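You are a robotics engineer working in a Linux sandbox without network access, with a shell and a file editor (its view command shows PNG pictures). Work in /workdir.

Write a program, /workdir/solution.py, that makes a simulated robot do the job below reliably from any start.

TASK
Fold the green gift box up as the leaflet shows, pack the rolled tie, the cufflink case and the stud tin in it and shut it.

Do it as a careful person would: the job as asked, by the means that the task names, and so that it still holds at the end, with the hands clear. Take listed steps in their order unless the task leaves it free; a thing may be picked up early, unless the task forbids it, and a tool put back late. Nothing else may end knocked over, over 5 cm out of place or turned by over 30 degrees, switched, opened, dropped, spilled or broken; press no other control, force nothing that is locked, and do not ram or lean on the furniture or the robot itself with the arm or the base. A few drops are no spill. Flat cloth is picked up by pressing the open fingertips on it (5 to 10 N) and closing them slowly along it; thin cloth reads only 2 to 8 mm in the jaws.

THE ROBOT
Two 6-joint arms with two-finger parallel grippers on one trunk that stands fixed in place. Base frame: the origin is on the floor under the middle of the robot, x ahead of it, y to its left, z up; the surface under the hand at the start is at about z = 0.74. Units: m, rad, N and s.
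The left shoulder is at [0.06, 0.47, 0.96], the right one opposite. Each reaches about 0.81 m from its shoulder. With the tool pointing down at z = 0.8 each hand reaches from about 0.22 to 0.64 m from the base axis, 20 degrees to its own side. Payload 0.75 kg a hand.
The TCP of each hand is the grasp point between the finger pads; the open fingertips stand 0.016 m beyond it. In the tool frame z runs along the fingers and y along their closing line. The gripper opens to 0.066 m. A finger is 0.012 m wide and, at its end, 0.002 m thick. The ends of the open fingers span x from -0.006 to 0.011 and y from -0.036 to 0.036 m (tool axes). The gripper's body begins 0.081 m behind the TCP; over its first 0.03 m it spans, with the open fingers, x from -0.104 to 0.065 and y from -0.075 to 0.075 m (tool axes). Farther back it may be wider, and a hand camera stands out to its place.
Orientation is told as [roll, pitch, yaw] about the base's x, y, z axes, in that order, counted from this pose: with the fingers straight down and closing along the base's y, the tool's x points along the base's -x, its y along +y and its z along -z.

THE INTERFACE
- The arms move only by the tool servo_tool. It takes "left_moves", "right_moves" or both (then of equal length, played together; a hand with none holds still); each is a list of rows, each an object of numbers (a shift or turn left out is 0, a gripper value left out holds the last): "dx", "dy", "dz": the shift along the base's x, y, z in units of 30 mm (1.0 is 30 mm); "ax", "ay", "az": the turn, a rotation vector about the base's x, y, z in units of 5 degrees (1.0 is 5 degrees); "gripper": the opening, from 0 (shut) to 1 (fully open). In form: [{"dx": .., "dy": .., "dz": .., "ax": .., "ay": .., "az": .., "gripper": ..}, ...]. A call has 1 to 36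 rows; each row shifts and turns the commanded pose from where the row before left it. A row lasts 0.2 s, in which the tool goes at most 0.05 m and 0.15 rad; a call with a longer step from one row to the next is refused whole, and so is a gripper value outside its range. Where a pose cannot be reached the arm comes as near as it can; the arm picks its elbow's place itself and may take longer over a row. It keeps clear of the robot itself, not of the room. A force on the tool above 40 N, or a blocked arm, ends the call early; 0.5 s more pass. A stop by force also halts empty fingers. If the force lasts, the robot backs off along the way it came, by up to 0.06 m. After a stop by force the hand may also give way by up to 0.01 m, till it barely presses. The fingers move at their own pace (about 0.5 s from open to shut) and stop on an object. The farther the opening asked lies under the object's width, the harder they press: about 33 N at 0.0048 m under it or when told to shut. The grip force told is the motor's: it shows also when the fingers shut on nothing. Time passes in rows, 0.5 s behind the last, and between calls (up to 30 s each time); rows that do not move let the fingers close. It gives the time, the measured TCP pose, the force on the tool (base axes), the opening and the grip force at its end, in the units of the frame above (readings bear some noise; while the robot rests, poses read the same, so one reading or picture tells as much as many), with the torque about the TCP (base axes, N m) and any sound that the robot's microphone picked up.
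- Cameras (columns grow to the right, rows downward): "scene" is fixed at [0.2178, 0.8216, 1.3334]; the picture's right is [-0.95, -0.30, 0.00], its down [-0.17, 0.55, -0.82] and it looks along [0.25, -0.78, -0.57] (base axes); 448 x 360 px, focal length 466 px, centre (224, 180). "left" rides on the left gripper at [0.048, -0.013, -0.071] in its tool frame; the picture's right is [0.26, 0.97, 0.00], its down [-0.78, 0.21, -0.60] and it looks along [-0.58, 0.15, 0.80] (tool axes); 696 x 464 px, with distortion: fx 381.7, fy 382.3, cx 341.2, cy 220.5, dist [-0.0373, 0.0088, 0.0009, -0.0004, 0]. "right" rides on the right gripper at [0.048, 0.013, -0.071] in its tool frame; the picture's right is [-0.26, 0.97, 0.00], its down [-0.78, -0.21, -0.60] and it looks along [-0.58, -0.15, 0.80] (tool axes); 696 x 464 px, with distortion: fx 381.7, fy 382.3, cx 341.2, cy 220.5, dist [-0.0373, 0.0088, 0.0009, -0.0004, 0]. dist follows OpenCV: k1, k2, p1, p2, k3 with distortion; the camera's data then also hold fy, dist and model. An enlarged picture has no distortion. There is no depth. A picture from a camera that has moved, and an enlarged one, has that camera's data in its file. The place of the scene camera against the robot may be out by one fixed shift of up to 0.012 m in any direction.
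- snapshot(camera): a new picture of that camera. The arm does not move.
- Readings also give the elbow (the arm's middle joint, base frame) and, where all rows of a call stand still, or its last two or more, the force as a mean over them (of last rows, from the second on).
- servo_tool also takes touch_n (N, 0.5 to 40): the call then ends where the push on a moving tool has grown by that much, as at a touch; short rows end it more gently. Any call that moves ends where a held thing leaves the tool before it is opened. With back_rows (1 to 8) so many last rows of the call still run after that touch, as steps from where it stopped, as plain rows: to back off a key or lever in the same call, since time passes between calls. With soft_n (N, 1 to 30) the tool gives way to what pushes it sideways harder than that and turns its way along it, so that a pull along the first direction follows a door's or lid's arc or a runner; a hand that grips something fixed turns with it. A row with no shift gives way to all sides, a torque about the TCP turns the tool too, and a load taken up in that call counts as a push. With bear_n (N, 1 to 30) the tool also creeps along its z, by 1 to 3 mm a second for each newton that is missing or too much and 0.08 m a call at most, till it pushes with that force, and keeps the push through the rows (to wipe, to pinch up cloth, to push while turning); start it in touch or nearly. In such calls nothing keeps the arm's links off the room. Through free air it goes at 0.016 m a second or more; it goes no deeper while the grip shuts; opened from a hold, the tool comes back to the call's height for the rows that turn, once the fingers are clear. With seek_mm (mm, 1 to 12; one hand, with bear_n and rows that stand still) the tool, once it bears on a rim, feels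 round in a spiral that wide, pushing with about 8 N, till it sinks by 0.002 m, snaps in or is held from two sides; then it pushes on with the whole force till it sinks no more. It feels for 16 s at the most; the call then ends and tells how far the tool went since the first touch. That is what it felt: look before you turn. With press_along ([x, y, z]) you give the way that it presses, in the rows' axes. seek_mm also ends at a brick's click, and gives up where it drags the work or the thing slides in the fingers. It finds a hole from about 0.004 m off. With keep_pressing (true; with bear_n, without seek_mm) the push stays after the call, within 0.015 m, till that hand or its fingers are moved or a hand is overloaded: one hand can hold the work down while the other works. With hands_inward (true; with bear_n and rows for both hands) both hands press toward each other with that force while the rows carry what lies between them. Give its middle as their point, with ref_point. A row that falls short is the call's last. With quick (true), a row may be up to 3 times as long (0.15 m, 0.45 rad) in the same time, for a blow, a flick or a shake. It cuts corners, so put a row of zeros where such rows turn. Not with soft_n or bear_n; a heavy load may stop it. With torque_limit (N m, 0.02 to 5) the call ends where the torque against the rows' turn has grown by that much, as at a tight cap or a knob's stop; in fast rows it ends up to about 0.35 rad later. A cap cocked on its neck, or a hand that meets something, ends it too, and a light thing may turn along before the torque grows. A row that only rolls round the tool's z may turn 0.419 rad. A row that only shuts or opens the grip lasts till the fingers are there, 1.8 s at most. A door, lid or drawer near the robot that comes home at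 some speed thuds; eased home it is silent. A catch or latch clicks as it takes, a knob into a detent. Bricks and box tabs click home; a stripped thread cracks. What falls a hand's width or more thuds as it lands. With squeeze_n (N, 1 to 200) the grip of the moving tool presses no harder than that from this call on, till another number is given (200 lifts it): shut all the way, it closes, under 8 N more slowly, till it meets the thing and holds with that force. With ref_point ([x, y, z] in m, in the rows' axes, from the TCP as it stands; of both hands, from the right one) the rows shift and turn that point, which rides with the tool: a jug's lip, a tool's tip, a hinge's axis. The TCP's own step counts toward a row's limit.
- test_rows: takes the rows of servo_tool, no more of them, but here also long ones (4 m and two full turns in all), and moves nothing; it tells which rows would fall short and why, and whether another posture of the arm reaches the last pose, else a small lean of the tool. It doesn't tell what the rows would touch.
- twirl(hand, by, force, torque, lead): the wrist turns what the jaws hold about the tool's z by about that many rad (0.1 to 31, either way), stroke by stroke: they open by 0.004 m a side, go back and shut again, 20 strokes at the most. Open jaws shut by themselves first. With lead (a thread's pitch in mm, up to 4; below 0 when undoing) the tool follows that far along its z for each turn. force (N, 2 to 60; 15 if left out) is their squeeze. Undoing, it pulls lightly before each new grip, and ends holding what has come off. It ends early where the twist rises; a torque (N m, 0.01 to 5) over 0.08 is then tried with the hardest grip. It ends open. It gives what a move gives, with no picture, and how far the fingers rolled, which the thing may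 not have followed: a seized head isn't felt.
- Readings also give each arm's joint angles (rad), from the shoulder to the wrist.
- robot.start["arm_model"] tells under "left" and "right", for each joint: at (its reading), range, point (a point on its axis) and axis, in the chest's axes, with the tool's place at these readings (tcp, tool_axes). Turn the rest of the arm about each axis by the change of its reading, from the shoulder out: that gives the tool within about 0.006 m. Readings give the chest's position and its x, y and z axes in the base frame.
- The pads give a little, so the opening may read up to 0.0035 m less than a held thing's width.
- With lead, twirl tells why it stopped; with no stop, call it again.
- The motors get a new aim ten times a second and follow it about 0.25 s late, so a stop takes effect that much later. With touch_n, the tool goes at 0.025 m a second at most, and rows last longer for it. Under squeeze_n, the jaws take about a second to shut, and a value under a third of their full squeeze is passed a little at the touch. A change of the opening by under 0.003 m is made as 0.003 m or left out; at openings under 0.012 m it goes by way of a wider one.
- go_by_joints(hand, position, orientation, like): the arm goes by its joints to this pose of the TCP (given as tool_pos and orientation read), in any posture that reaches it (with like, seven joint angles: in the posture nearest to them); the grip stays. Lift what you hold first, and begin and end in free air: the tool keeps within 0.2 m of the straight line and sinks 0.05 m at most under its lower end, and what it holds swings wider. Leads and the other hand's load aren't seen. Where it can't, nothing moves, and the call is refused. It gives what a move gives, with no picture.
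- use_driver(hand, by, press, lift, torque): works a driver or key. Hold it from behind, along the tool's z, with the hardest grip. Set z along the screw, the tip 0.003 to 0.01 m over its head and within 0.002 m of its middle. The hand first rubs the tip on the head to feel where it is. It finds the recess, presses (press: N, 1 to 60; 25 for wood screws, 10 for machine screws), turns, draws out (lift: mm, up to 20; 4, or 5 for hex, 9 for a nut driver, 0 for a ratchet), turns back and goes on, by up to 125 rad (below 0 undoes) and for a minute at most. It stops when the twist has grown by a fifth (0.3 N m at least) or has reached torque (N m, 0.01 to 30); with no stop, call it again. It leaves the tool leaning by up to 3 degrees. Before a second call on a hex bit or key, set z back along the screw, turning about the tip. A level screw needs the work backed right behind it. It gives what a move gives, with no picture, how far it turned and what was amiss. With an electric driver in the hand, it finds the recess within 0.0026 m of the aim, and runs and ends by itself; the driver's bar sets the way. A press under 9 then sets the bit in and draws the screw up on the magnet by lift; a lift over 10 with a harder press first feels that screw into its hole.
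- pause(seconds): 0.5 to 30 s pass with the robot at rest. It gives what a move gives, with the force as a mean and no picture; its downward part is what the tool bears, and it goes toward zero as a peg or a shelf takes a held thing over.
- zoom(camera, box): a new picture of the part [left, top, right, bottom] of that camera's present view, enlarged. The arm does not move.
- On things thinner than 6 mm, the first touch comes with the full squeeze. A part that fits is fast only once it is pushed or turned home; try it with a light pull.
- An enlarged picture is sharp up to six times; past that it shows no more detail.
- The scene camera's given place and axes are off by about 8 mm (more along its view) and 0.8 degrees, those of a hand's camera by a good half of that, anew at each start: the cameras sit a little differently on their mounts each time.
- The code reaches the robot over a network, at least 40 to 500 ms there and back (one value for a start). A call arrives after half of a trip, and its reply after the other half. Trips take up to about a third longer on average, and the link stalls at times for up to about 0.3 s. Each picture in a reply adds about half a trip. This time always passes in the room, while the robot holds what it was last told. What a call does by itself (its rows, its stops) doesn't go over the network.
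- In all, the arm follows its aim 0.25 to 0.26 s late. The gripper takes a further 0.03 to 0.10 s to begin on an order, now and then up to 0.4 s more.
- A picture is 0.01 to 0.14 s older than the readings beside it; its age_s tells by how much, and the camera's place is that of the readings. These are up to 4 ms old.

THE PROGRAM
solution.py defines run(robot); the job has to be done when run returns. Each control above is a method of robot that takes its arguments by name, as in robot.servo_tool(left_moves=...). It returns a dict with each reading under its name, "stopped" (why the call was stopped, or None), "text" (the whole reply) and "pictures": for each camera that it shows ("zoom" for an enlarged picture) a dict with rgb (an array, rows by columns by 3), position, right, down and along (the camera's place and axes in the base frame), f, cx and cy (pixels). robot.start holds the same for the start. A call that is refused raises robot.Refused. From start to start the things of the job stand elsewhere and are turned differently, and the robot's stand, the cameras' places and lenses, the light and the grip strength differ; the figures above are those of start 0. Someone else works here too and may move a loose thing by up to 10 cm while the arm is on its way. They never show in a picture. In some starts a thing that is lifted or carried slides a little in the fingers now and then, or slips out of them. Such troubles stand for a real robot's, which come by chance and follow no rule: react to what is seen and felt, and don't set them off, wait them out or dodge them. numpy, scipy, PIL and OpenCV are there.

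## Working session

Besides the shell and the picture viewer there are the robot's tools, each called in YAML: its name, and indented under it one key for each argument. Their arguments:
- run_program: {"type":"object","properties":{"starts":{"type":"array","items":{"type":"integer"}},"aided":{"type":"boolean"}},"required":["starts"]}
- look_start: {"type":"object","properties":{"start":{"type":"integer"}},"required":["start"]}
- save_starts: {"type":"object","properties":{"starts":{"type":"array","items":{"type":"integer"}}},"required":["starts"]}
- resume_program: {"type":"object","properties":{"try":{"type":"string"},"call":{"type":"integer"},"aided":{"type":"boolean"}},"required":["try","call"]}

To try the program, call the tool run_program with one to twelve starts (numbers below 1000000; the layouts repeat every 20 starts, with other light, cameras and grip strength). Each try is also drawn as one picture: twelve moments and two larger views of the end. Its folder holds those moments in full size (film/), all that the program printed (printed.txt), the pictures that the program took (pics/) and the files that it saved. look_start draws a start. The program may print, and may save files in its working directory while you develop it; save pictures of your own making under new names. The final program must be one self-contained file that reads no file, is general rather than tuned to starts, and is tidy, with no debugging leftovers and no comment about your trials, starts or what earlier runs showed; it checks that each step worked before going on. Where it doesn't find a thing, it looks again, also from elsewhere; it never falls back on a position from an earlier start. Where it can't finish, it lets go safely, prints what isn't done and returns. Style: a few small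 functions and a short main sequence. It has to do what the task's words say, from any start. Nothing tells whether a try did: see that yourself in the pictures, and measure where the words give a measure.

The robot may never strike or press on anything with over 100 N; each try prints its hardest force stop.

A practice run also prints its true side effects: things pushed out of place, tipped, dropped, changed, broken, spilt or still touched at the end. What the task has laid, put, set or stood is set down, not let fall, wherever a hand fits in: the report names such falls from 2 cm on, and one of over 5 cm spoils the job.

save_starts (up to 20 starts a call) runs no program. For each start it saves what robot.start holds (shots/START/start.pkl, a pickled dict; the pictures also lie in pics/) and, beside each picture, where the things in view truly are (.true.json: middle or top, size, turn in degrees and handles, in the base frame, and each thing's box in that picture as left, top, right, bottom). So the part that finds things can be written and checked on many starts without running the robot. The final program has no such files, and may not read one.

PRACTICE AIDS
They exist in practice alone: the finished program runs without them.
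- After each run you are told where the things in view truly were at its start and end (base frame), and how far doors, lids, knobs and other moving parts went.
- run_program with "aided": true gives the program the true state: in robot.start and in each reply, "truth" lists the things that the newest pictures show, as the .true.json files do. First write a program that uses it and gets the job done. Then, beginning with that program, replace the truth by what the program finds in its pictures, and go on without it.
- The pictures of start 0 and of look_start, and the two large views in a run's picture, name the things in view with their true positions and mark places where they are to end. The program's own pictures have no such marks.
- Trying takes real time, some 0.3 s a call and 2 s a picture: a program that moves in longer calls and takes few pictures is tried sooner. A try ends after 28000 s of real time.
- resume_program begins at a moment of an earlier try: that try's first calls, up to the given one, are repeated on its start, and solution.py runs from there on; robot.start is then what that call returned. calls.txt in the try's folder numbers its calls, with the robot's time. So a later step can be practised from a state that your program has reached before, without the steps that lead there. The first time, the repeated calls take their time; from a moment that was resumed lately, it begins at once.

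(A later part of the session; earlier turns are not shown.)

```bash
cd /workdir/dev/src; cat d_sight.py e_things.py f_job.py
```

```text
# ---------------------------------------------------------------- seeing the box

class Photo:
    """An undistorted, white-balanced picture, with the joint angles that it was taken at."""

    def __init__(self, picture, arm=None):
        self.arm, self.q = arm, arm and arm.q
        self.K = np.array([[picture['f'], 0, picture['cx'] - 0.5],
                           [0, picture.get('fy', picture['f']), picture['cy'] - 0.5], [0, 0, 1]])
        rgb = cv2.undistort(np.asarray(picture['rgb']), self.K, np.array(picture.get('dist', np.zeros(5)), float))
        rgb = cv2.GaussianBlur(rgb.astype(np.float32), (0, 0), 0.8)
        low = rgb.min(2)
        pale = (low > 0.7 * np.percentile(low, 98)) & (low > 0.6 * rgb.max(2))
        self.rgb = rgb / np.median(rgb[pale] if pale.sum() > 500 else rgb.reshape(-1, 3), 0)
        self.red, self.green = self.rgb[..., 0], self.rgb[..., 1] - self.rgb[..., 0]
        self.card = np.where(self.green > 0.2 * self.red + 0.025, 1, np.where(self.red > 0.4, -1, 0)).astype(np.float32)
        axes = np.array([picture['right'], picture['down'], picture['along']]).T
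        self.given = Rotation.from_matrix(axes).as_matrix(), 1000 * np.array(picture['position'])

    def pixels(self, camera, points):
        seen = (points - camera[1]) @ camera[0]
        return (seen / np.maximum(seen[..., 2:], 1.0) @ self.K.T)[..., :2]

    def rays(self, camera, pixels):
        return np.c_[pixels, np.ones(len(pixels))] @ np.linalg.inv(self.K).T @ camera[0].T

    @staticmethod
    def sample(image, pixels):
        return cv2.remap(image, np.clip(pixels, -9, 9999).astype(np.float32), None, cv2.INTER_LINEAR)


def expected_edges(photo, camera, frames, ids):
    """Those of the rim samples where green should end (a step), or where a cut edge should show as a tan line
    on green (a ridge): their ids, pixels, normals away from the green, and whether they are ridges."""
    points = placed(frames, RIM_PANEL[ids], RIM_POINT[ids])
    px, depth = photo.pixels(camera, points), (points - camera[1]) @ camera[0][:, 2]
    keep = (depth > 30) & (px > 5).all(1) & (px < np.array(photo.red.shape[::-1]) - 6).all(1)
    keep[keep] = cast(frames, camera[1], photo.rays(camera, px[keep]))[0] > depth[keep] - 1
    ids, px, depth = ids[keep], px[keep], depth[keep]
    along = photo.pixels(camera, placed(frames, RIM_PANEL[ids], RIM_POINT[ids] + RIM_ALONG[ids])) - px
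    normal = along[:, ::-1] * [1, -1] / (np.linalg.norm(along, axis=1)[:, None] + 1e-9)
    across = np.multiply.outer([-4.5, -0.4, 0.4, 4.5], normal * (photo.K[0, 0] / depth)[:, None])
    a, b, c, d = cast(frames, camera[1], photo.rays(camera, (px + across).reshape(-1, 2)))[1].reshape(4, -1)
    middle = RIM_POINT[ids, 2] == THICK / 2
    side = np.where(middle, a & d & ~b & ~c, (a & b & ~c & ~d).astype(int) - (d & c & ~b & ~a))
    keep = side != 0
    return ids[keep], px[keep], (normal * side[:, None])[keep], middle[keep]


def edge_strength(photo, px, normal, ridge, reach):
    """How clearly each expected edge shows, pixel by pixel from -reach to reach along its normal, and whether
    something dark hides the place."""
    line = px[:, None] + normal[:, None] * np.arange(-reach - 4.0, reach + 5)[:, None]
    green, red = photo.sample(photo.green, line), photo.sample(photo.red, line)
    k = np.arange(4, 2 * reach + 5)
    step = (green[:, k - 1] + green[:, k - 2] - green[:, k + 1] - green[:, k + 2]) / 2
    step *= (green[:, k - 3] > 0.2 * red[:, k - 3] + 0.025) & (green[:, k + 3] < 0.06) & (red[:, k + 3] > 0.3)
    tint = green / (red + 0.15)
    line = 0.6 * ((tint[:, k - 3] + tint[:, k + 3]) / 2 - tint[:, k]) * (np.minimum(tint[:, k - 4], tint[:, k + 4]) > 0.15)
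    hidden = ((red < 0.3) & (tint < 0.15))[:, [reach, reach + 8]].any(1)
    return np.where(ridge[:, None], line, step), hidden


def find_edges(photo, camera, frames, reach):
    """The expected edges that show within reach: (ids, where they show, normals), and the share that shows."""
    ids, px, normal, ridge = expected_edges(photo, camera, frames, np.arange(len(RIM_PANEL)))
    if not len(ids):
        return ids, px, normal, 0
    strength, hidden = edge_strength(photo, px, normal, ridge, reach + 1)
    before, here, after = strength[:, :-2], strength[:, 1:-1], strength[:, 2:]
    peak = (here >= before) & (here > after) & (here > CLEAR_EDGE)
    shift = np.arange(-reach, reach + 1) + 0.5 * (before - after) / np.minimum(before - 2 * here + after, -1e-9)
    shift = shift[np.arange(len(ids)), np.where(peak, np.abs(shift), np.inf).argmin(1)]
    found = peak.any(1)
    return ids[found], (px + normal * shift[:, None])[found], normal[found], found.sum() / (np.sum(found | ~hidden) + 10)


CLEAR_EDGE = 0.06
ARM_DOUBT = np.tile([0.03] * 6 + [0.009] * 2 + [3.0] * 3 + [0.007] * 3 + [4.0, 4.0, 8.0], 2)
ARMS, POSE, ANGLES = slice(0, 34), slice(34, 37), slice(37, None)
WOBBLE = np.array([0.001] * 3 + [0.3] * 3)


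class Sight:
    """What the pictures tell: for each arm its errors and those of its camera's mount, then the
    place of the box (x, y, yaw) and the angles of its creases."""

    def __init__(self, arms):
        self.arms = arms
        self.state = np.zeros(ANGLES.start + len(NAMES))
        self.doubt = np.diag(ARM_DOUBT ** 2)
        self.fixed = {'floor', 'tab-', 'tab+'}

    def __getitem__(self, name):
        return self.state[ANGLES][NAMES.index(name)]

    def __setitem__(self, name, angle):
        self.state[ANGLES][NAMES.index(name)] = angle

    @property
    def axes(self):
        return about(UP, self.state[POSE][2])

    def at(self, u, v, z):
        return np.array([*self.state[POSE][:2], TABLE]) + self.axes @ [u, v, z]

    def share_of(self, arm):
        return np.arange(ARMS.stop).reshape(2, -1)[self.arms.index(arm)]

    def rim(self):
        """Points along all the card's edges, in the box's frame."""
        return placed(panel_frames(self.state[ANGLES]), RIM_PANEL, RIM_POINT)

    def camera(self, photo, state=None, wobble=np.zeros(6)):
        """Where a picture's camera truly was."""
        if photo.arm is None:
            return photo.given
        errors = (self.state if state is None else state)[self.share_of(photo.arm)]
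        (R0, p0), (R1, p1) = photo.arm.chain(photo.q)[:2], photo.arm.chain(photo.q, errors[:11])[:2]
        R, p = R1 @ R0.T @ photo.given[0], p1 + R1 @ R0.T @ (photo.given[1] - p0)
        return R @ turn(errors[11:14] + wobble[:3]), p + R @ (errors[14:] + wobble[3:])

    def view(self, photo, state, wobble=np.zeros(6)):
        """The camera and the panels in the box's frame."""
        (R, p), (x, y, yaw) = self.camera(photo, state, wobble), state[POSE]
        back = about(UP, -yaw)
        return (back @ R, back @ (p - [x, y, TABLE])), panel_frames(state[ANGLES])

    def locate(self, photos, spans):
        """Tries places of the box round the present one, for the one that lies best on the green."""
        points = placed(panel_frames(self.state[ANGLES]), FACE_PANEL, FACE_POINT)
        grid = [here + np.arange(-span, span + 1, step) for here, span, step in zip(self.state[POSE], spans, (10, 10, 4))]
        places = np.array([(x, y, TABLE) for x in grid[0] for y in grid[1]])
        scores = np.zeros((len(grid[2]), len(places)))
        for photo in photos:
            camera, card = self.camera(photo), cv2.GaussianBlur(photo.card, (0, 0), 3)
            for score, yaw in zip(scores, grid[2]):
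                score += photo.sample(card, photo.pixels(camera, places[:, None] + points @ about(UP, yaw).T)).sum(1)
        i, j = np.unravel_index(scores.argmax(), scores.shape)
        self.state[POSE] = *places[j, :2], grid[2][i]

    def search(self, photos, name):
        """Tries angles of a crease, for the one at which the edges beyond it show best."""
        angles, scores = np.r_[self[name], np.arange(-51 if 'ear' in name else 0, 125, 3)], []
        ids = np.flatnonzero(np.isin(RIM_PANEL, [NAMES.index(each) for each in offspring(name)]))
        for self[name] in angles:
            scores.append(self.evidence(photos, ids) - 3 * bool(scores))
        self[name] = angles[np.argmax(scores)]

    def evidence(self, photos, ids=np.arange(len(RIM_PANEL))):
        """The count of the expected edges that show, less those that are missing."""
        total = 0
        for photo in photos:
            _, px, normal, ridge = expected_edges(photo, *self.view(photo, self.state), ids)
            if len(px):
                strength, hidden = edge_strength(photo, px, normal, ridge, 2)
                total += np.sum(np.clip(strength.max(1) / CLEAR_EDGE - 1, -0.8, 1) * ~hidden)
        return total

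    def misses(self, photo, state, wobble, edges):
        ids, px, normal, _ = edges
        camera, frames = self.view(photo, state, wobble)
        return ((photo.pixels(camera, placed(frames, RIM_PANEL[ids], RIM_POINT[ids])) - px) * normal).sum(1)

    def fit(self, photos, reaches, calibrate=False):
        """Moves the state till the card's edges lie on those in the pictures; gives the share of them that show."""
        n, bent = len(self.state), [abs(self[name]) > 1.5 for name in NAMES]
        loose = [0 if calibrate or name in self.fixed else 8 if b else 1 for name, b in zip(NAMES, bent)]
        scale = np.r_[ARM_DOUBT * calibrate, 100, 100, 30, loose, np.tile(WOBBLE, len(photos))]
        start, moved = np.r_[self.state, np.zeros(6 * len(photos))], np.zeros(len(scale))
        prior = np.eye(len(scale))
        prior[ARMS, ARMS] = np.linalg.inv(self.doubt / np.outer(ARM_DOUBT, ARM_DOUBT))
        for reach in reaches:
            prior[n:, n:] = np.eye(len(scale) - n) / max(1, reach / 3) ** 2
            H, slope, shares = prior.copy(), prior @ moved, []
            for i, photo in enumerate(photos):
                now, own = start + moved * scale, slice(n + 6 * i, n + 6 * i + 6)
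                edges = find_edges(photo, *self.view(photo, now[:n], now[own]), reach)
                shares.append(edges[3])
                miss, J = self.misses(photo, now[:n], now[own], edges), np.zeros((len(edges[0]), len(scale)))
                for k in np.r_[self.share_of(photo.arm), ARMS.stop:n, own]:
                    if scale[k]:
                        nudged = now + 1e-3 * scale * (np.arange(len(scale)) == k)
                        J[:, k] = (self.misses(photo, nudged[:n], nudged[own], edges) - miss) / 1e-3
                weight = 0.25 / (max(reach / 4, 0.6) ** 2 + miss ** 2)
                H, slope = H + J.T @ (J * weight[:, None]), slope + J.T @ (weight * miss)
            moved -= np.linalg.solve(H, slope)
        self.state = (start + moved * scale)[:n]
        if calibrate:
            self.doubt = np.linalg.inv(H)[ARMS, ARMS] * np.outer(ARM_DOUBT, ARM_DOUBT)
            for arm in self.arms:
                arm.errors = self.state[self.share_of(arm)][:11]
        return shares
# ---------------------------------------------------------------- seeing the things

def ring(radius):
    return [(radius * cos(a), radius * sin(a)) for a in range(0, 360, 20)]


Thing = namedtuple('Thing', 'name outline width height colour berth closing')
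TIE = Thing('rolled tie', ring(25), 50, 34, lambda r, g, b: (r > 1.12 * g + 0.04) & (b > 0.85 * g), (-42, 15), Y)
CASE = Thing('cufflink case', mirrored([(29, -22), (31, -20), (31, 20), (29, 22)]), 44, 26,
             lambda r, g, b: (b > 1.08 * np.maximum(r, g) + 0.005) & (r < 0.5), (42, 18), Y)
TIN = Thing('stud tin', ring(23), 46, 22, lambda r, g, b: (b < 0.78 * g) & (r > g) & (r > 0.3), (-2, -34), X)
THINGS = TIE, CASE, TIN


def overlap(a, b):
    common = cv2.intersectConvexConvex(a, b)[0]
    return common / (cv2.contourArea(a) + cv2.contourArea(b) - common)


def find_thing(thing, photo, camera):
    """The patch of the thing's colour that has its shape best: (how well, the middle of its foot, its yaw)."""
    mask = thing.colour(*np.moveaxis(photo.rgb, 2, 0)).astype(np.uint8)
    mask = cv2.morphologyEx(cv2.morphologyEx(mask, cv2.MORPH_OPEN, np.ones((3, 3))), cv2.MORPH_CLOSE, np.ones((9, 9)))
    body = np.array([(x, y, z) for x, y in thing.outline for z in (0, thing.height)])
    best = 0, None, None
    for patch in cv2.findContours(mask, cv2.RETR_EXTERNAL, cv2.CHAIN_APPROX_SIMPLE)[0]:
        seen = cv2.convexHull(patch).astype(np.float32)
        if cv2.contourArea(seen) < 300:
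            continue
        for yaw in range(0, 180 if thing is CASE else 1, 3):
            foot = ground_under(photo, camera, seen, thing.height / 2)
            if not (190 < foot[0] < 760 and abs(foot[1]) < 560):
                break
            silhouette = lambda: cv2.convexHull(photo.pixels(camera, foot + body @ about(UP, yaw).T).astype(np.float32))
            foot = 2 * foot - ground_under(photo, camera, silhouette(), thing.height / 2)
            best = max(best, (overlap(seen, silhouette()), foot, yaw), key=lambda found: found[0])
    return best


def ground_under(photo, camera, polygon, height):
    """The spot of the table under the point, at that height, which shows in the middle of a polygon."""
    m = cv2.moments(polygon)
    ray = photo.rays(camera, [[m['m10'] / m['m00'], m['m01'] / m['m00']]])[0]
    return camera[1] + ray * (TABLE + height - camera[1][2]) / min(ray[2], -1e-3) - UP * height
# ---------------------------------------------------------------- moving about and looking

CAMERA = np.array([48, -13, -71])
SIGHTLINE = unit([-0.385, 0.1, 0.95])
CALIBRATION_VIEWS = [(240, 300, 1080, -10), (300, 60, 1080, 40), (440, 70, 1040, -110),
                     (420, 230, 1100, -140), (370, 300, 1000, -90), (270, 170, 1130, -60)]


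class Job(Rig):
    def __init__(self, robot):
        super().__init__(robot)
        self.box = Sight(self.arms)
        self.places = {}
        self.outcomes = ()

    def other(self, arm):
        return self.left if arm is self.right else self.right

    def in_base(self, waypoint):
        return self.box.axes @ waypoint[0], self.box.at(*waypoint[1]), waypoint[2]

    def work(self, arm, *path, push=np.zeros(3), **options):
        """As follow, with the waypoints and the push in the box's frame."""
        self.follow(arm, [self.in_base(waypoint) for waypoint in path], push=self.box.axes @ push, **options)

    def land(self, arm, waypoint, force, **options):
        """Touches down gently, then bears on the spot."""
        self.work(arm, waypoint, pace=2, **options)
        self.work(arm, waypoint, push=-UP * force)

    def headroom(self):
        return TABLE + max(130, 60 + self.box.rim()[:, 2].max())

    def rise(self, arm):
        """Takes any push off, then lifts the hand clear of the box."""
        R, p = arm.pose()
        if arm.load.any():
            self.play(arm, np.linspace(arm.goal + arm.load, arm.q, 6)[1:], [arm.grip] * 5)
        if p[2] < self.headroom() - 15:
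            heights = min(p[2] + 45, self.headroom()), self.headroom()
            self.follow(arm, [(R, arm.near(R, np.r_[p[:2], z]), arm.grip) for z in heights], pace=14)

    def reach(self, arm, R, p, grip):
        """Comes to a pose from above."""
        self.rise(arm)
        self.swing(arm, R, np.r_[p[:2], max(self.headroom(), p[2])], grip)
        self.follow(arm, [(R, p, grip)], pace=15)

    def approach(self, arm, waypoint):
        self.reach(arm, *self.in_base(waypoint))

    def stand_aside(self, arm):
        self.rise(arm)
        self.swing(arm, DOWN, np.array([300, 400 * arm.sign, 1020]), arm.grip)

    def aim(self, arm, place, spin, target=None):
        """Takes the hand's camera to a place, with the hand upright or turned so as to have a target in free view."""
        mirror = np.array([1, arm.sign, 1])
        R = about(UP, spin) @ DOWN
        if target is not None:
            now, wanted = R @ (SIGHTLINE * mirror), unit(target - place)
            R = turn(unit(np.cross(now, wanted)) * np.arccos(now @ wanted)) @ R
        self.rise(arm)
        self.swing(arm, R, place - R @ (CAMERA * mirror), OPEN)

    def photo(self, arm):
        self.clasp(arm, arm.grip, rows=1)
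        return Photo(self.robot.snapshot(camera=arm.side)['pictures'][arm.side], arm)

    def watch(self):
        """Takes both hands away, one to either end of the box, and a picture from each."""
        x, y, _ = self.box.at(0, 0, 0)
        for arm in sorted(self.arms, key=lambda arm: arm.load.any()):
            self.rise(arm)
        self.aim(self.left, np.array([np.clip(x, 320, 380) + 50, np.clip(y, 0, 140) + 260, 1130]), -100)
        self.aim(self.right, np.array([np.clip(x, 320, 400) - 88, np.clip(y, -80, 55) - 165, 1130]), 70)
        return [self.photo(arm) for arm in self.arms]

    def expect(self, *outcomes):
        """Notes the crease angles that the coming step is likely to leave."""
        self.outcomes = outcomes

    def interpret(self, photos, spans):
        """Fits the box to the pictures, as the last step may have left it and as it was before; gives the best fit."""
        box, before, guesses = self.box, self.box.state, []
        for outcome in *self.outcomes, {}:
            box.state = before.copy()
            for name, angle in outcome.items():
                box[name] = angle
            box.locate(photos, spans)
            box.fit(photos, (16, 10, 6))
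            for name in [name for name in NAMES if any(name in outcome for outcome in self.outcomes)] * 2:
                box.search(photos, name)
            share = np.mean(box.fit(photos, (8, 5, 3, 3)))
            guesses.append((box.evidence(photos), share, box.state))
        box.state = before
        return max(guesses, key=lambda guess: guess[0])

    def look(self):
        """Measures where the box is and how its creases stand, searching farther round where it does not show well."""
        for _ in range(2):
            photos, guesses = self.watch(), []
            for spans in (0, 0, 0), (120, 120, 24), (260, 260, 60):
                guesses.append(self.interpret(photos, spans))
                if guesses[-1][1] > 0.72:
                    break
            _, share, self.box.state = max(guesses, key=lambda guess: guess[0])
            if share > 0.5:
                self.outcomes = ()
                return share
        raise Trouble('the box was lost from sight')

    def calibrate(self):
        """Measures the errors of the arms and of their cameras on the flat blank, seen from many sides."""
        box, pictures = self.box, self.robot.start['pictures']
        photos = [Photo(pictures[arm.side], arm) for arm in self.arms]
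        box.state[POSE] = 400, 100, 0
        box.locate(photos + [Photo(pictures['scene'])], (200, 260, 60))
        for _ in range(3):
            for arm in self.arms:
                self.stand_aside(self.other(arm))
                shift = (box.at(0, 50, 0)[1] - 50) / 2
                for x, y, z, spin in CALIBRATION_VIEWS:
                    self.aim(arm, np.array([x, y * arm.sign + shift, z]), spin * arm.sign, box.at(0, 50 + 50 * arm.sign, 0))
                    photos.append(self.photo(arm))
            before = box.state, box.doubt
            if min(box.fit(photos, (50, 40, 25, 15, 8, 4, 3, 3), calibrate=True)[-12:]) > 0.5:
                return photos
            (box.state, box.doubt), photos = before, []
            box.locate(self.watch(), (200, 260, 60))
        raise Trouble('the flat box was not found')

    def back_off(self):
        """After a move that went wrong: lets go of the card and lifts the hands."""
        for arm in self.arms:
            if arm.width > 1.5:
                self.clasp(arm, min(OPEN, arm.width + 16))
        for arm in self.arms:
            self.rise(arm)

    def persist(self, what, done, attempt, tries=5):
        """Repeats an attempt, which ends with a look, till the pictures show it done."""
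        for _ in range(tries):
            if done():
                return
            try:
                attempt()
            except (Trouble, self.robot.Refused) as trouble:
                print(f'{what}: {trouble}')
                self.back_off()
                self.look()
        if not done():
            raise Trouble(f'could not {what}')
```

```bash
cd /workdir/dev/src; cat g_things.py h_creases.py
```

```text
# ---------------------------------------------------------------- handling the things

SURVEY = [(330, -250), (540, -240), (330, -30), (540, -20), (400, 200)]
PARKING = [np.array([x, -290, TABLE]) for x in range(290, 551, 10)]


def note_things(job, photos, least=0.68):
    """Notes where the things show in the pictures; gives those that do."""
    seen = []
    for thing in THINGS:
        fit, foot, yaw = max((find_thing(thing, photo, job.box.camera(photo)) for photo in photos), key=lambda found: found[0])
        if fit > least:
            job.places[thing.name] = foot, yaw
            seen.append(thing)
    return seen


def stretch(job, point):
    return np.hypot(*(point - job.right.points[1])[:2])


def peer(job, x, y):
    """A picture of a spot of the table from close above."""
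    arm, target = job.right, np.array([x, y, TABLE])
    way = -arm.inward(target)
    back = max(90, stretch(job, target) - 500)
    job.aim(arm, target - way * back + UP * 280, bearing(X, way), target)
    return job.photo(arm)


def spot(job, thing):
    """Where a thing is, seen from close above: first where it last was, then all over the table."""
    job.stand_aside(job.left)
    last = [job.places[thing.name][0][:2]] if thing.name in job.places else []
    for target in last + SURVEY:
        for _ in range(3):
            if thing not in note_things(job, [peer(job, *target)]):
                break
            aimed, target = target, job.places[thing.name][0][:2]
            if np.linalg.norm(target - aimed) < 35:
                return job.places[thing.name]
    raise Trouble(f'the {thing.name} was not found')


def room(job, thing, point):
    """How far a point is from the other things and from the box's walls."""
    rim = job.box.rim()
    walls = rim[rim[:, 2] > 30] - job.box.axes.T @ (point - job.box.at(0, 0, 0))
    return min([np.hypot(*(point - job.places[other.name][0])[:2]) - np.hypot(*other.outline[0])
                for other in THINGS if other is not thing and other.name in job.places] + [np.hypot(*walls.T[:2]).min(initial=999)])


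def grasps(job, thing, leaning):
    """The hand's axes for taking a thing, the most upright and least crowded first."""
    arm, (foot, yaw) = job.right, job.places[thing.name]
    inward, found = arm.inward(foot), []
    turns = [(yaw + 90 + askew + flip, askew) for askew in (0, -12, 12, -24, 24) for flip in (0, 180)]
    for heading, askew in turns if thing is CASE else [(heading, 0) for heading in range(0, 360, 15)]:
        closing = about(UP, heading) @ X
        behind = np.cross(UP, closing)
        crowded = max(0, 22 - min(room(job, thing, foot + closing * 40 * side) for side in (-1, 1)))
        for lean, tilt in [(lean, tilt) for lean in (0, 15, 25, 35) for tilt in (0, 10)] if leaning else [(0, 0)]:
            R = about(behind, -tilt * np.sign(closing @ inward)) @ hand(closing, behind, lean)
            found.append((abs(askew) / 20 + lean / 25 + tilt / 4 + crowded / 3 - behind @ inward / 4, R, behind @ inward))
    for _, R, facing in sorted(found, key=lambda grasp: grasp[0]):
        if facing > -0.3 and arm.reaches(*tips(R, foot + UP * 8, 0)[:2]):
            yield R


def move_thing(job, thing, goal, closing, leaning, height):
    """Picks a thing up, carries it low, at height for the last part, and sets it down, the jaws closing along a line."""
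    arm, foot = job.right, job.places[thing.name][0]
    R = next(grasps(job, thing, leaning), None)
    if R is None:
        raise Trouble(f'the {thing.name} is out of reach')
    there, here = arm.inward(goal), arm.inward(foot)
    spin = bearing(R[:, 0], here) + bearing(here, there) + (bearing(there, closing) + 180) % 180 - 90
    hold = lambda point, z, share=0, grip=0: tips(about(UP, spin * share) @ R, point + UP * (z + 7), grip)
    nearer = foot + here * 15 * leaning
    job.reach(arm, R, hold(foot, 0)[1] - R[:, 2] * 50, OPEN)
    job.follow(arm, [hold(foot, 0, grip=OPEN)], pace=6)
    if arm.pose()[1][2] > hold(foot, 9)[1][2]:
        raise Trouble(f'the fingers met something above the {thing.name}')
    job.clasp(arm, 0, squeeze_n=12)
    if abs(arm.width - thing.width) > 9:
        raise Trouble(f'the jaws missed the {thing.name}')
    before = goal + unit(foot - goal) * min(190, np.linalg.norm(foot - goal) / 2) if height > 45 else (nearer + goal) / 2
    try:
        job.follow(arm, [hold(foot, 12), hold(nearer, 42), hold(before, 42, 0.5), hold(before, height, 0.7), hold(goal, height, 1)], pace=12)
    except Trouble:
        if arm.width > 15:
            job.follow(arm, [hold(nearer, height), hold(foot, 0)])
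        raise
    job.follow(arm, [hold(goal, 0, 1)], pace=6, push=-UP * 2)
    job.clasp(arm, min(OPEN, thing.width + 12))
    job.places[thing.name] = goal, 0
    job.rise(arm)


def is_parked(job, thing):
    return job.places[thing.name][0][1] < -260 and stretch(job, job.places[thing.name][0]) < 560


def park(job, thing):
    """Sets a thing down out of the folding's way, where the upright hand can fetch it."""
    spot(job, thing)
    goal = max(PARKING, key=lambda place: min(room(job, thing, place), 62) + place[0] / 100)
    move_thing(job, thing, goal, Y, True, 42)
    spot(job, thing)


def clear_the_table(job):
    for thing in THINGS:
        if thing.name not in job.places:
            spot(job, thing)
    for thing in sorted(THINGS, key=lambda thing: -stretch(job, job.places[thing.name][0])):
        job.persist(f'set the {thing.name} aside', lambda: is_parked(job, thing), lambda: park(job, thing))
# ---------------------------------------------------------------- placing the box and bending its creases

def pin(job, arm, u, v, z=4.5, lean=25, closing=X, force=17):
    """Holds the box down with the shut fingertips, the hand leaning to its own side."""
    R = hand(closing * arm.sign, Y * arm.sign, lean)
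    job.approach(arm, tips(R, (u, v, z + 8), 0))
    job.land(arm, tips(R, (u, v, z), 0), force, squeeze_n=10)
    job.ease(arm)


def offset(job, place, u, v):
    """How far a point of the box has to go, in the box's frame, for the box to lie at place."""
    return job.box.axes.T @ ([*place[:2], TABLE] + about(UP, place[2]) @ (u, v, 0) - job.box.at(u, v, 0))


def drags(job, place):
    """Ways to draw the blank nearer to a place, the most useful first; drawn by an end, it swivels like a trailer."""
    box, ends, options = job.box, np.array([230, -130]), []
    across, along, _ = np.array([offset(job, place, 0, v) for v in ends]).T
    for v in [230, 20 if max(box['back ear-'], box['back ear+']) > 20 else 55] + [-130] * int(box['front'] < 5):
        swivel = 0.7 * (v - 65) / ((v - 65) ** 2 + 167 ** 2)
        gain = 1 + swivel * (ends - v)
        shift = np.array([gain @ across / (gain @ gain), along.mean(), 0])
        options.append((np.linalg.norm(across - gain * shift[0]), v, shift, turn(-UP * swivel * shift[0])))
    for _, v, shift, trailing in sorted(options, key=lambda option: option[0]):
        spot = np.array([np.clip(290 - box.at(0, v, 0)[0], 0, 75), v, 4.5])
        for lean in 15, 28:
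            for arm in sorted(job.arms, key=lambda arm: -arm.sign * box.at(*spot + shift / 2)[1]):
                R = hand(X * arm.sign, Y * arm.sign, lean)
                path = tips(R, spot, OPEN), tips(trailing @ R, spot + 1.06 * shift - 4.5 * unit(shift), OPEN)
                if all(arm.reaches(*job.in_base(waypoint)[:2]) for waypoint in path):
                    yield arm, path, spot, shift, trailing


def drag(job, place):
    """Presses the open fingertips on the blank and draws it along."""
    for arm, (start, end), spot, shift, trailing in drags(job, place):
        job.approach(arm, (start[0], start[1] + UP * 8, OPEN))
        job.land(arm, start, 18)
        job.work(arm, start, end, push=unit(shift) * 12 - UP * 18)
        job.box.state[POSE] = *job.box.at(*spot + shift - trailing @ spot)[:2], bearing(X, job.box.axes @ trailing @ X)
        return job.look()
    raise Trouble('the box is out of reach')


def slide(job, place):
    """Takes the box by its finished front wall and slides it to place."""
    arm, B = job.right, about(UP, place[2])
    job.approach(arm, tips(hand(Y), (0, -77.5, 34), 30))
    job.clasp(arm, 0, squeeze_n=10)
    job.follow(arm, [tips(B @ hand(Y), [*place[:2], TABLE] + B @ (0, -77.5, 34), 0)], pace=10)
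    job.clasp(arm, 30, squeeze_n=30)
    job.box.state[POSE] = place
    job.look()


def bring(job, place, slack=1):
    """Brings the box to the place (x, y, yaw) where the hands have room for the next step."""
    def there():
        u, v, _ = offset(job, place, 0, 0)
        return abs(u) < 6 * slack and abs(v) < 12 * slack and abs(place[2] - job.box.state[POSE][2]) < 3 * slack
    job.persist('bring the box into place', there, lambda: (slide if 'front' in job.box.fixed else drag)(job, place), tries=9)


Crease = namedtuple('Crease', 'name worker place width along pin_at pin_lean swept_to rests_at least')
SIDES = [Crease('side+', 'left', (330, 55, 0), 48, 57, (-10, -60), 32, 165, 82, 74),
         Crease('side-', 'right', (389, 50, 6), 48, -57, (20, 58), 32, 165, 82, 74)]
LID_PARTS = [Crease('wing+', 'left', (364, -80, 4), 39.9, 245, (-10, 150), 36, 172, 95, 89),
             Crease('wing-', 'left', (378, -80, -3), 39.9, 247, (20, 146), 36, 172, 95, 89),
             Crease('flap', 'left', (378, -80, -3), 39.4, 0, (0, 142), 38, 105, 56, 48)]
LEVERS = {'side-': ((-101, -35), 1, 5, 33), 'wing+': ((96, 195), -1, 10, 33),
          'wing-': ((-96, 195), 1, 15, 33), 'flap': ((-20, 292), -1, 32, 36)}


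def crease_frame(job, crease):
    """The working arm, a point of the crease, the way out from it, the closing line, and which finger is outermost."""
    arm, (_, point, way, _) = getattr(job, crease.worker), PANELS[crease.name]
    out, closing = np.array([*way, 0]), -X * arm.sign if way[0] else Y
    return arm, np.array([*point, 0]) + np.abs([way[1], way[0], 0]) * crease.along, out, closing, out @ closing


def nick(job, crease):
    """Starts a flat panel: one fingertip presses the card behind the crease, the other pinches the edge and rolls up."""
    arm, hinge, out, closing, outer = crease_frame(job, crease)
    bear = -UP * 15 - out * 8.25

    def pose(roll, span, beyond, grip, lift=0):
        inner_tip = hinge + out * (crease.width + beyond - span) + UP * (max(3, -span * sin(roll)) + lift)
        return *tips(hand(closing, out, -roll), inner_tip, span, -outer)[:2], grip

    job.expect({crease.name: 4})
    job.approach(arm, pose(-5, OPEN, 6, OPEN, lift=8))
    job.work(arm, pose(-5, OPEN, 6, OPEN), pace=3, push=-UP * 8, finger=outer)
    job.work(arm, pose(-5, OPEN, -4, OPEN), pace=2, push=-UP * 8 - out * 8, finger=outer)
    arm.grip = 0
    job.work(arm, pose(0, 64, -8, 0), pace=1.2, push=bear, finger=-outer, squeeze_n=5)
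    span = arm.width
    job.work(arm, pose(0, span, -9, 0), pace=30, push=bear, finger=-outer, squeeze_n=14)
    job.work(arm, pose(21, span, -13, 0), pace=3, push=bear, finger=-outer)
    job.work(arm, pose(4, span, -13, 0), pace=6, push=-UP * 8, finger=-outer, squeeze_n=5)
    job.work(arm, pose(4, span, -13, OPEN), pace=40)
    job.work(arm, pose(4, span, -13, OPEN, lift=30), pace=10)
    job.look()


def lever(job, crease):
    """Starts a flat panel: one hand holds it down beside its crease, the other tilts the box up by a side wall."""
    (holder, hinge, out, _, _), (pin_at, side, lean, most) = crease_frame(job, crease), LEVERS[crease.name]
    arm, axis, root = job.other(holder), np.cross(UP, out), np.array([side * 91.5, 48, 0])

    def tilted(angle, opening=0):
        wall = about(axis, angle if 'front' in job.box.fixed else 0.6 * angle)
        point = hinge + about(axis, angle) @ (root - hinge) + wall @ UP * 28
        return tips(wall @ hand(X * arm.sign, Y * arm.sign, lean), point, opening)

    job.expect({crease.name: 11})
    job.approach(arm, tilted(0, 40))
    pin(job, holder, *pin_at)
    job.clasp(arm, 0, squeeze_n=20)
    job.work(arm, *[tilted(angle) for angle in np.linspace(0, most, 5)[1:]], pace=7, push=UP * 3)
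    job.work(arm, tilted(most - 11), tilted(most - 22), pace=10)
    job.rise(holder)
    job.work(arm, tilted(0), tilted(0, 30))
    job.look()
    job.box[crease.name] = max(job.box[crease.name], 8)


def sweep(job, crease):
    """While the other hand holds the box, one finger's pad takes the panel's edge up and over, past its spring-back."""
    arm, hinge, out, closing, outer = crease_frame(job, crease)
    width, rest, force = crease.width, max(job.box[crease.name], 0), 9 if crease.width > 45 else 11
    pad = lambda beyond, z: tips(hand(closing, out, 3), hinge + out * beyond + UP * z, OPEN, outer)
    edge, low = width * cos(rest), max(0, width * sin(rest) - 12)
    job.expect({crease.name: crease.rests_at, **{ear: -30 for ear in offspring(crease.name)[1:]}})
    job.approach(arm, pad(edge + 10, low + 8))
    pin(job, job.other(arm), *crease.pin_at, lean=crease.pin_lean)
    job.work(arm, pad(edge + 8, low), pace=3)
    job.work(arm, pad(edge, low), pace=3, push=-out * force, finger=outer)
    for a in [a for a in (20, 30, 40, 50, 60, 75, 90, 105, 120, 135, 150) if rest + 5 < a < crease.swept_to - 5] + [crease.swept_to]:
        if a <= 90:
            spot = width * cos(a) + 1.5 * sin(a), width * sin(a) - np.interp(a, [45, 90], [width * sin(rest) - low, 9])
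            push = UP * np.interp(a, [30, 60], [3, 0]) - out * force * np.interp(a, [45, 75], [1, 0.6])
        else:
            spot = (width - 9) * cos(a) + 1.5 * sin(a), (width - 9) * sin(a) + 1.5 - 1.5 * cos(a)
            push = (UP * cos(a) - out * sin(a)) * force * np.interp(a, [130, 150], [0.6, 1.4])
        job.work(arm, pad(*spot), pace=4, push=push, finger=outer)
    job.work(arm, pad(width * cos(min(a, 135)) + 3, width * 0.8), pad(-0.3 * width, width + 8), pad(10, width + 15), pace=7)
    job.look()


def bend(job, crease):
    def attempt():
        bring(job, crease.place, slack=1.25)
        start = lever if crease.name in LEVERS else nick
        (start if job.box[crease.name] < 3 else sweep)(job, crease)
    job.persist(f'bend the {crease.name} panel', lambda: job.box[crease.name] > crease.least, attempt, tries=9)
```

```bash
cd /workdir/dev/src; cat i_walls.py j_lid.py z_main.py
```

```text
# ---------------------------------------------------------------- the ears and the front wall

MIDWAY = 345, 5, 0


def turn_ear(job, name):
    """Straddles an ear loosely and turns the wrist round its crease, while the other hand holds the box."""
    side, end = 1 if '+' in name else -1, 1 if 'back' in name else -1
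    bring(job, MIDWAY if side > 0 else (384, 35, 3), slack=2)
    arm, start = job.left if end > 0 else job.right, max(job.box[name], 0)

    def astride(angle, opening=5, outward=0, z=31):
        along = np.array([-side * sin(angle), end * cos(angle), 0])
        return tips(hand(np.cross(along, UP) * side), along * 36 + (side * (91.5 + outward), end * 78.3, z), opening)

    job.expect({PANELS[name][0]: job.box[PANELS[name][0]], name: 78})
    job.approach(arm, astride(start, 62, 14) if start < 20 else astride(start, 44, 7))
    pin(job, job.other(arm), 0, -160 if end > 0 else 180)
    job.work(arm, astride(start), pace=6)
    job.work(arm, *[astride(angle) for angle in np.linspace(start, 158, 12)[1:]], pace=12)
    job.work(arm, astride(140, 10), astride(110, 14), astride(80, 24), astride(80, 24, z=65), pace=12)
    job.look()


def fold_ears(job):
    for name in 'back ear-', 'front ear-', 'back ear+', 'front ear+':
        job.persist(f'turn the {name} in', lambda: job.box[name] > 62, lambda: turn_ear(job, name))


def frontward(angle):
    """The direction of a panel of the front that has been turned up by an angle."""
    return UP * sin(angle) - Y * cos(angle)


FRONT_CREASE = np.array([0, -81.5, 1.5])


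def lift_front(job):
    """Sweeps the whole front strip up by its edge, which breaks in the front wall's crease."""
    bring(job, MIDWAY, slack=2)
    arm = job.right
    pad = lambda v, z, lean=3: tips(hand(Y, -Y, lean), (0, v, z), OPEN, -1)
    edge = lambda a, below=0, lean=3: pad(-81.5 - 101.7 * cos(a) - 1.5 * sin(a), 101.7 * sin(a) - below, lean)
    job.expect({'front': 41, 'top': 5})
    job.approach(arm, pad(-190, 8))
    job.work(arm, pad(-190, 0), pace=2, push=-UP * 8, finger=-1)
    job.ease(arm)
    pin(job, job.left, 0, 60, lean=35)
    for top in (19, 45):
        job.work(arm, pad(-190, 0), pace=6, push=-UP * 8, finger=-1)
        job.work(arm, edge(0), pace=2, push=Y * 12 - UP * 9, finger=-1)
        job.work(arm, *[edge(a) for a in np.linspace(0, top, 5)[1:]], pace=4, push=Y * 12 + UP * 2, finger=-1)
        if top < 45:
            job.work(arm, pad(-192, 22))
    job.work(arm, edge(60, 3, 7), edge(75, 7, 11), edge(95, 10, 15), pace=5, push=Y * 3, finger=-1)
    job.work(arm, edge(60, 8, 25), pad(-175, 75, 32), pace=9)
    job.look()


def break_top(job):
    """Straddles the inner wall and turns it against the front wall, which breaks in the wall top's crease."""
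    arm, front, slope = job.right, job.box['front'] + 5, job.box['front'] + job.box['top'] + 8

    def astride(front, slope, opening=5, back=0):
        return tips(hand(Y, -Y, 90 - slope), FRONT_CREASE + 48.2 * frontward(front) + (4 + back) * frontward(slope), opening)

    job.expect({'front': 22, 'top': 40, 'inner': 1})
    job.approach(arm, astride(front, slope, 60, 60))
    pin(job, job.left, 0, 60, lean=35)
    job.work(arm, astride(front, slope, 50), astride(front, slope), pace=7)
    for angles in (22, 88), (12, 110):
        job.work(arm, astride(*angles), pace=6, push=-UP * 6)
    job.work(arm, astride(22, 74), astride(24, 69, 30), astride(24, 69, 40, 60))
    job.look()


def on_inner_wall(front, top, inner, front_torque=0, top_torque=0):
    """The waypoint at which the leading finger bears on the inner wall, and its push for these torques (N m)."""
    first = FRONT_CREASE + 48.2 * frontward(front)
    second = first + 6.8 * frontward(front + top)
    point = second + 33 * frontward(front + top + inner) + 1.5 * frontward(front + top + inner - 90)
    levers = [np.cross(point - hinge, X)[1:] / 1000 for hinge in (FRONT_CREASE, first if top < 95 else second)]
    opening = np.clip(point[1] + 90, 12, 60) if top + inner > 100 else 56
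    return tips(hand(Y), point, opening, 1), np.r_[0, np.linalg.solve(levers, [front_torque, top_torque])]


LOCKED = {'front': 89.5, 'top': 80, 'inner': 99, 'front ear-': 90, 'front ear+': 90}
RAISING = [(50, 45, 2, 0.1, 0.05), (68, 49, 3, 0.17, 0.08), (82, 53, 4, 0.2, 0.1)]
CATCHING = [(83, 66, 6, 0.2, 0.18), (85, 81, 8, 0.2, 0.27)]
TUCKING = [(87, 92, 12, 0.2, 0.3), (90, 97, 22, 0.2, 0.42), (90, 97, 35, 0.2, 0.38), (90, 95, 50, 0.2, 0.33), (90, 95, 68, 0.2, 0.28)]


def lock_front(job):
    """Rolls the wall top and the inner wall over the ears, squeezes them home and presses the tabs into their slots."""
    arm, box, clicks = job.right, job.box, job.clicks
    job.expect({**LOCKED, 'side-': 88, 'side+': 88}, {'front': 45, 'top': 55, 'inner': 20})
    if box['front'] < 80:
        (R, p, opening), _ = on_inner_wall(box['front'], box['top'], box['inner'])
        job.approach(arm, (R, p - Y * 16, opening))
        pin(job, job.left, 0, 60, lean=35)
        for station in RAISING + CATCHING + RAISING[-1:] + CATCHING + TUCKING:
            waypoint, push = on_inner_wall(*station)
            job.work(arm, waypoint, pace=4, push=push)
        job.clasp(arm, 0, squeeze_n=8)
        job.work(arm, tips(hand(Y), (0, -77, 13), 0), pace=4)
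    else:
        job.approach(arm, tips(hand(Y), (0, -77, 13), 40))
    for force in 14, 18, 30, 12, 8, 5, 3:
        job.work(arm, tips(hand(Y), (0, -78, 12), 0), squeeze_n=force)
        job.clasp(arm, 0)
    job.work(arm, tips(hand(Y), (0, -78, 8), 0), pace=2, push=-UP * 15)
    job.clasp(arm, 30, squeeze_n=30)
    for u in 0, -48, 48:
        if job.clicks < clicks + 2:
            job.approach(arm, tips(hand(Y), (u, -77.5, 58), 0))
            job.land(arm, tips(hand(Y), (u, -77, 51), 0), 18, squeeze_n=10)
    job.look()
    if box['front'] > 80 and job.clicks > clicks:
        for name, angle in LOCKED.items():
            box[name] = angle
        box.fixed |= set(LOCKED)


def fold_front(job):
    box = job.box
    job.persist('raise the front wall', lambda: box['front'] + box['top'] > 30, lambda: lift_front(job))
    job.persist('bend the wall top', lambda: box['top'] > 34, lambda: break_top(job))
    job.persist('lock the inner wall', lambda: 'front' in box.fixed, lambda: lock_front(job), tries=3)
# ---------------------------------------------------------------- the back wall, the packing and the lid

LAST_PLACE = 338, -25, 0
BACK_CREASE = np.array([0, 81.5, 1.5])
PUSHER = hand(-X, Y, 35)


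def backward(angle):
    """The direction of the back wall or of the lid when it has been turned up by an angle."""
    return UP * sin(angle) + Y * cos(angle)


def press_ear(job, name):
    """Ploughs a back ear flat against its side wall, so that it rests square and out of the back wall's way."""
    arm, side = job.left, 1 if '+' in name else -1
    bring(job, LAST_PLACE if side > 0 else LID_PARTS[-1].place, slack=1.5)
    jaws = lambda inside, v, opening, z=30: tips(hand(-X, Y, 18), (side * (91.5 - inside + opening / 2), v, z), opening)
    job.expect({name: 95})
    pin(job, job.right, 0, -15, z=3, lean=22, closing=-Y, force=15)
    job.approach(arm, jaws(30, 116, 50))
    job.work(arm, jaws(30, 95, 50), jaws(24, 46, 40), pace=6)
    job.work(arm, jaws(12, 44, 14), pace=6)
    job.clasp(arm, 0, squeeze_n=15)
    job.work(arm, jaws(28, 50, 40), jaws(28, 75, 40, 85), pace=10, squeeze_n=30)
    job.look()


def hoist(job):
    """Pinches a wing and lifts the lid by it, which breaks in the back wall's crease."""
    bring(job, LAST_PLACE, slack=1.5)
    arm = job.left
    wing = lambda angle, opening, back=0: tips(
        about(X, angle) @ hand(X, Y, 35), BACK_CREASE + about(X, angle) @ ((84, 106.5, 22.5) + backward(55) * back), opening)
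    job.expect({'back': 14, 'lid': 0})
    pin(job, job.right, 0, 5, z=3, lean=22, closing=-Y, force=20)
    job.approach(arm, wing(0, 30, 30))
    job.work(arm, wing(0, 30))
    job.clasp(arm, 0, squeeze_n=20)
    for angle, force in (25, 4.3), (55, 3):
        job.work(arm, wing(angle, 0), pace=6, push=backward(angle + 90) * force)
    job.work(arm, wing(25, 0))
    job.clasp(arm, 30)
    job.work(arm, wing(25, 30, 50))
    job.look()


def under_lid(back, lid, lap, gap=0):
    """The waypoint at which the lid's far edge rests on the slanted fingers, lap mm up from their tips."""
    edge = BACK_CREASE + 48 * backward(back) + 153.3 * backward(back + lid)
    return tips(PUSHER, edge - lap * backward(55) + (7 + 0.36 * lap + gap) * backward(-35), 0)


def on_lid(back, lid, distance):
    """The waypoint at which the fingertips touch the lid's outer face, at a distance from its crease."""
    slope = back + lid
    point = BACK_CREASE + 48 * backward(back) + distance * backward(slope)
    return tips(PUSHER, point + (1.5 + 5.5 * abs(cos(slope - 55))) * backward(slope - 90), 0)


def lift_lid(job):
    """Slips the left fingers under the lid's far edge and pushes it nearly upright."""
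    arm, back, lid = job.left, job.box['back'], job.box['lid']
    R, p, _ = under_lid(back, lid, 28)
    job.approach(arm, (R, p + Y * 60, 0))
    job.work(arm, (R, p + Y * 10, 0))
    job.work(arm, under_lid(back, lid, 28, -1), pace=3, push=-Y * 2, squeeze_n=10)
    for a, b, lap in np.linspace((back, lid, 28), (80, 8, 16), 6)[1:]:
        job.work(arm, under_lid(a, b, lap), pace=6, push=backward(a + b + 90) * 2)


def stand_back_wall(job):
    job.expect({'back': 31, 'lid': 3})
    pin(job, job.right, 0, 5, z=3, lean=22, closing=-Y, force=20)
    lift_lid(job)
    job.work(job.left, under_lid(60, 8, 16), under_lid(35, 5, 10, 25), pace=10)
    job.look()


def raise_back_wall(job):
    box = job.box
    for name in 'back ear-', 'back ear+':
        job.persist(f'square the {name}', lambda: box[name] > 85, lambda: press_ear(job, name))
    job.persist('start the back wall', lambda: box['back'] > 9, lambda: hoist(job))
    job.persist('raise the back wall', lambda: box['back'] > 24, lambda: stand_back_wall(job))


def is_packed(job, thing):
    """Whether a thing stands in the box, clear of the wings' and the flap's way down the walls."""
    foot, yaw = job.places[thing.name]
    u, v, _ = job.box.axes.T @ (foot - job.box.at(0, 0, 0) + [about(UP, yaw) @ (*corner, 0) for corner in thing.outline]).T
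    return abs(u).max() < 85 and -67 < v.min() and v.max() < 84


def put_in(job, thing):
    spot(job, thing)
    move_thing(job, thing, job.box.at(*thing.berth, THICK), job.box.axes @ thing.closing, False, 66)
    spot(job, thing)


def pack(job):
    for thing in THINGS:
        job.persist(f'pack the {thing.name}', lambda: is_packed(job, thing), lambda: put_in(job, thing))


def close_lid(job):
    """The left hand brings the lid over while the right holds the front wall, then steers the flap in behind it."""
    bring(job, LAST_PLACE, slack=1.5)
    left, right = job.arms
    tucker = lambda v, z: tips(hand(Y, -Y, 30), (0, v, z), 0)
    job.expect({'back': 88, 'lid': 92, 'flap': 87}, {'back': 55, 'lid': 45})
    pin(job, right, 0, -78.5, z=51, lean=35, closing=-Y, force=15)
    lift_lid(job)
    for station in (90, 10, 135), (90, 25, 118), (90, 42, 105):
        job.work(left, on_lid(*station), pace=6)
    job.work(right, tucker(-85, 60), tucker(-115, 66), pace=6)
    for station in (90, 55, 100), (89, 71, 100):
        job.work(left, on_lid(*station), pace=6)
    for point in (-95, 65), (-82, 58), (-68, 55):
        job.work(right, tucker(*point), pace=3)
    job.work(left, on_lid(87, 82, 100), pace=3, push=-UP * 3)
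    job.work(right, tucker(-95, 60), tucker(-120, 110), pace=6)
    job.work(left, on_lid(88, 92, 100), pace=3, push=-UP * 2)
    job.work(left, on_lid(88, 80, 100), pace=3)
    job.work(left, on_lid(88, 50, 100), pace=5)
    job.look()


def shut(job):
    box = job.box
    job.persist('shut the lid', lambda: box['back'] + box['lid'] > 176, lambda: close_lid(job), tries=3)
# ---------------------------------------------------------------- the job

def run(robot):
    job = Job(robot)
    try:
        note_things(job, job.calibrate(), least=0.6)
        clear_the_table(job)
        job.look()
        for crease in SIDES:
            bend(job, crease)
        fold_ears(job)
        fold_front(job)
        for crease in LID_PARTS:
            bend(job, crease)
        raise_back_wall(job)
        pack(job)
        shut(job)
    except (Trouble, robot.Refused) as trouble:
        print(f'The job is not finished: {trouble}')
        with suppress(Trouble, robot.Refused):
            job.back_off()
```

```bash
cd /workdir; cat dev/mk.py; cat dev/brief.py; cat dev/show.sh; cat dev/off.py; ls dev; ls runs | tail -12; ls runs/072_start22
```

```text
"""mk.py [--upto STEP] [--resume RUN CALL] [--body CODE]: solution.py = final.py + harness"""
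import argparse,sys; sys.path.insert(0,'/workdir/dev'); import build
a=argparse.ArgumentParser(); a.add_argument('--upto',default=''); a.add_argument('--resume',nargs=2); a.add_argument('--body',default=''); a.add_argument('--cheat',action='store_true'); a=a.parse_args()
steps='park drag slide nick lever sweep turn_ear lift_front break_top lock_front press_ear hoist stand_back_wall put_in close_lid fold_ears fold_front raise_back_wall pack shut'.split()
open('/workdir/solution.py','w').write(open('/workdir/dev/final.py').read()+f"\nUPTO={a.upto!r}; RESUME={a.resume and (a.resume[0],int(a.resume[1]))!r}; BODY={a.body!r}; CHEAT={a.cheat}; STEPS={steps!r}\n"+open('/workdir/dev/harness.py').read())
"""brief.py NNN [starts]: one compact line of steps per start, anomalies in full"""
import sys,glob,re
KEY={'nick':'s+','lift_front':'F T I','break_top':'F T I s- s+','lock_front':'F T I','hoist':'B L','stand_back_wall':'B L','close_lid':'B L fl'}
short=lambda n:n.replace('front ear','fe').replace('back ear','be').replace('side','s').replace('wing','w').replace('flap','fl')
for d in sorted(glob.glob(f'/workdir/runs/{sys.argv[1]}_*')):
    if sys.argv[2:] and d.split('start')[-1] not in sys.argv[2:]: continue
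    out=[]; key=''; bias=None; sub=False
    for l in open(d+'/out.txt'):
        l=re.sub(r'\s+',' ',l).strip().replace('[ ','[')
        m=re.match(r'(\w+) (.*)t=\d+$',l)
        if m and not l.startswith('END'):
            if m[1] in('drag','slide'): out.append(m[1][0]); sub=True
            elif m[1] in('park','put_in'): out.append(m[1][:3]+':'+m[2].split()[-1])
            elif m[1] not in('fold_ears','fold_front','raise_back_wall','pack','shut'): key=KEY.get(m[1],short(m[2].strip())); out.append(m[1].split('_')[0])
        elif l.startswith(('look','calibrated')):
            e=re.search(r'err \[(.*?)\]',l); call=re.search(r'\[(\d+)\]',l)[1]; parts=l.split('|')
            if e:
                e=[float(x) for x in e[1].split()]; bias=bias or e; T=dict(re.findall(r'(\S+)=(-?\d+)',parts[1])); E=dict(re.findall(r'(\S+)~(-?\d+)',parts[2]))
                if max(abs(a-b) for a,b in zip(e,bias))>3: out.append(f'POSE{[round(a-b) for a,b in zip(e,bias)]}@{call}')
            else: T=dict(re.findall(r'(\S+)=(-?\d+)',l)); E={}
            if l.startswith('look') and float(l.split()[1])<0.78: out.append('share'+l.split()[1])
            if not sub and key: out[-1]+='('+' '.join(f'{k}={T.get(k,0)}' for k in key.split())+f')@{call}'
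            bad={k:v for k,v in E.items() if abs(int(v)-int(T.get(k,0)))>7 and not(key=='F T I' and int(T.get('F',0))>85) and not(int(T.get('L',0))>80 and k not in 'BL')}
            if bad: out.append('SEEN{'+' '.join(f'{k}~{v}/{T.get(k,0)}' for k,v in bad.items())+'}')
            sub=False
        elif l.startswith('.. call'):
            if 'left the tool' in l or 'click' not in l: out.append('<'+re.sub(r'stopped in row|\(\w+ hand\):|the force on the tool passed its limit|\(the rea.*|; the comm.*','',l[8:]).replace('  ',' ')+'>')
            else: out.append('click'*l.count('click'))
        elif l.startswith('END'): out.append('\n  '+re.sub(r' from \S+','',l[:l.find('[')])+(l[l.find('[(')+1:] if '-i' in sys.argv else ''))
        elif not l.startswith(('offsets','spot')): out.append('\n  '+l[:130]+'\n ')
    print('##',d.split('_')[-1],' '.join(out))
for d in $(ls -d /workdir/runs/${1}_*); do echo "### $(basename $d)"; cat $d/${4:-out}.txt | sed 's/  */ /g; s/\[ /[/g' | sed "${2:-}" | cut -c1-${3:-200}; done
"""offline access to a run's photos"""
from tl import *
import json,glob,os,copy
import final
SH={n: n.replace('front ear', 'fe').replace('back ear', 'be').replace('side', 's').replace('wing', 'w').replace('front', 'F').replace('top', 'T').replace('inner', 'I').replace('back', 'B').replace('lid', 'L').replace('flap', 'fl') for n in TRUE}
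class Run:
    def __init__(s,name):
        s.dir=glob.glob(f'/workdir/runs/{name}')[0]; s.log=pickle.load(open(s.dir+'/log.pkl','rb')); m=s.log['model']
        s.arms=[Arm(a,m) for a in ('left','right')]; s.meta={p['call']:p for p in s.log['photos']}
        files=[f[:-5] for f in sorted(glob.glob(s.dir+'/pics/*.json'),key=lambda f:int(os.path.basename(f).split('_')[0])) if not os.path.basename(f).startswith('000')]
        s.files=dict(zip(sorted(s.meta),files[-len(s.meta):]))
    def photo(s,call):
        m=s.meta[call]; f=s.files[call]; assert f.endswith(m['side']); pic=json.load(open(f+'.json')); pic['rgb']=cv2.imread(f+'.png')[...,::-1]
        arm=s.arms[m['side']=='right']; arm.q=m['q']; return Photo(pic,arm)
    def sight(s,blob):
        S=pickle.loads(blob); box=Sight(s.arms); box.__dict__.update(S['box']); return box
def true_pose(T): b=T['box']; return np.array([b['centre'][0]*1000,b['centre'][1]*1000,b['yaw']])
def true_angles(T): return {n:T[t]['now'] for n,t in TRUE.items() if t in T}
__pycache__
brief.py
build.py
bundle.py
card.py
clear.py
e1.py
e2.py
e3.py
e4.py
e5.py
e6.py
ed.py
fake.py
final.py
fold.py
fold3.py
fold4.py
fold5.py
fold6.py
geo1.py
harness.py
job.py
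kerr.py
kin.py
lay.py
lib0.py
mk.py
mont.py
motion.py
off.py
pnp.py
pnp011.pkl
poses005.pkl
rect.py
rect2.py
show.sh
src
src_071
src_072
st.py
stiff.py
t1.py
t10.py
t2.py
t3.py
t4.py
t5.py
t6.py
t7.py
t8.py
t9.py
tl.py
top.py
trail.py
trail2.py
trail3.py
trail4.py
trail5.py
true_poses.npy
xp.py
070_start18
070_start3
070_start6
071_start18
071_start3
071_start6
072_start20
072_start21
072_start22
072_start23
072_start31
072_start32
calls.txt
film
film.png
fine.txt
log.pkl
out.txt
pics
printed.txt
solution.py
```

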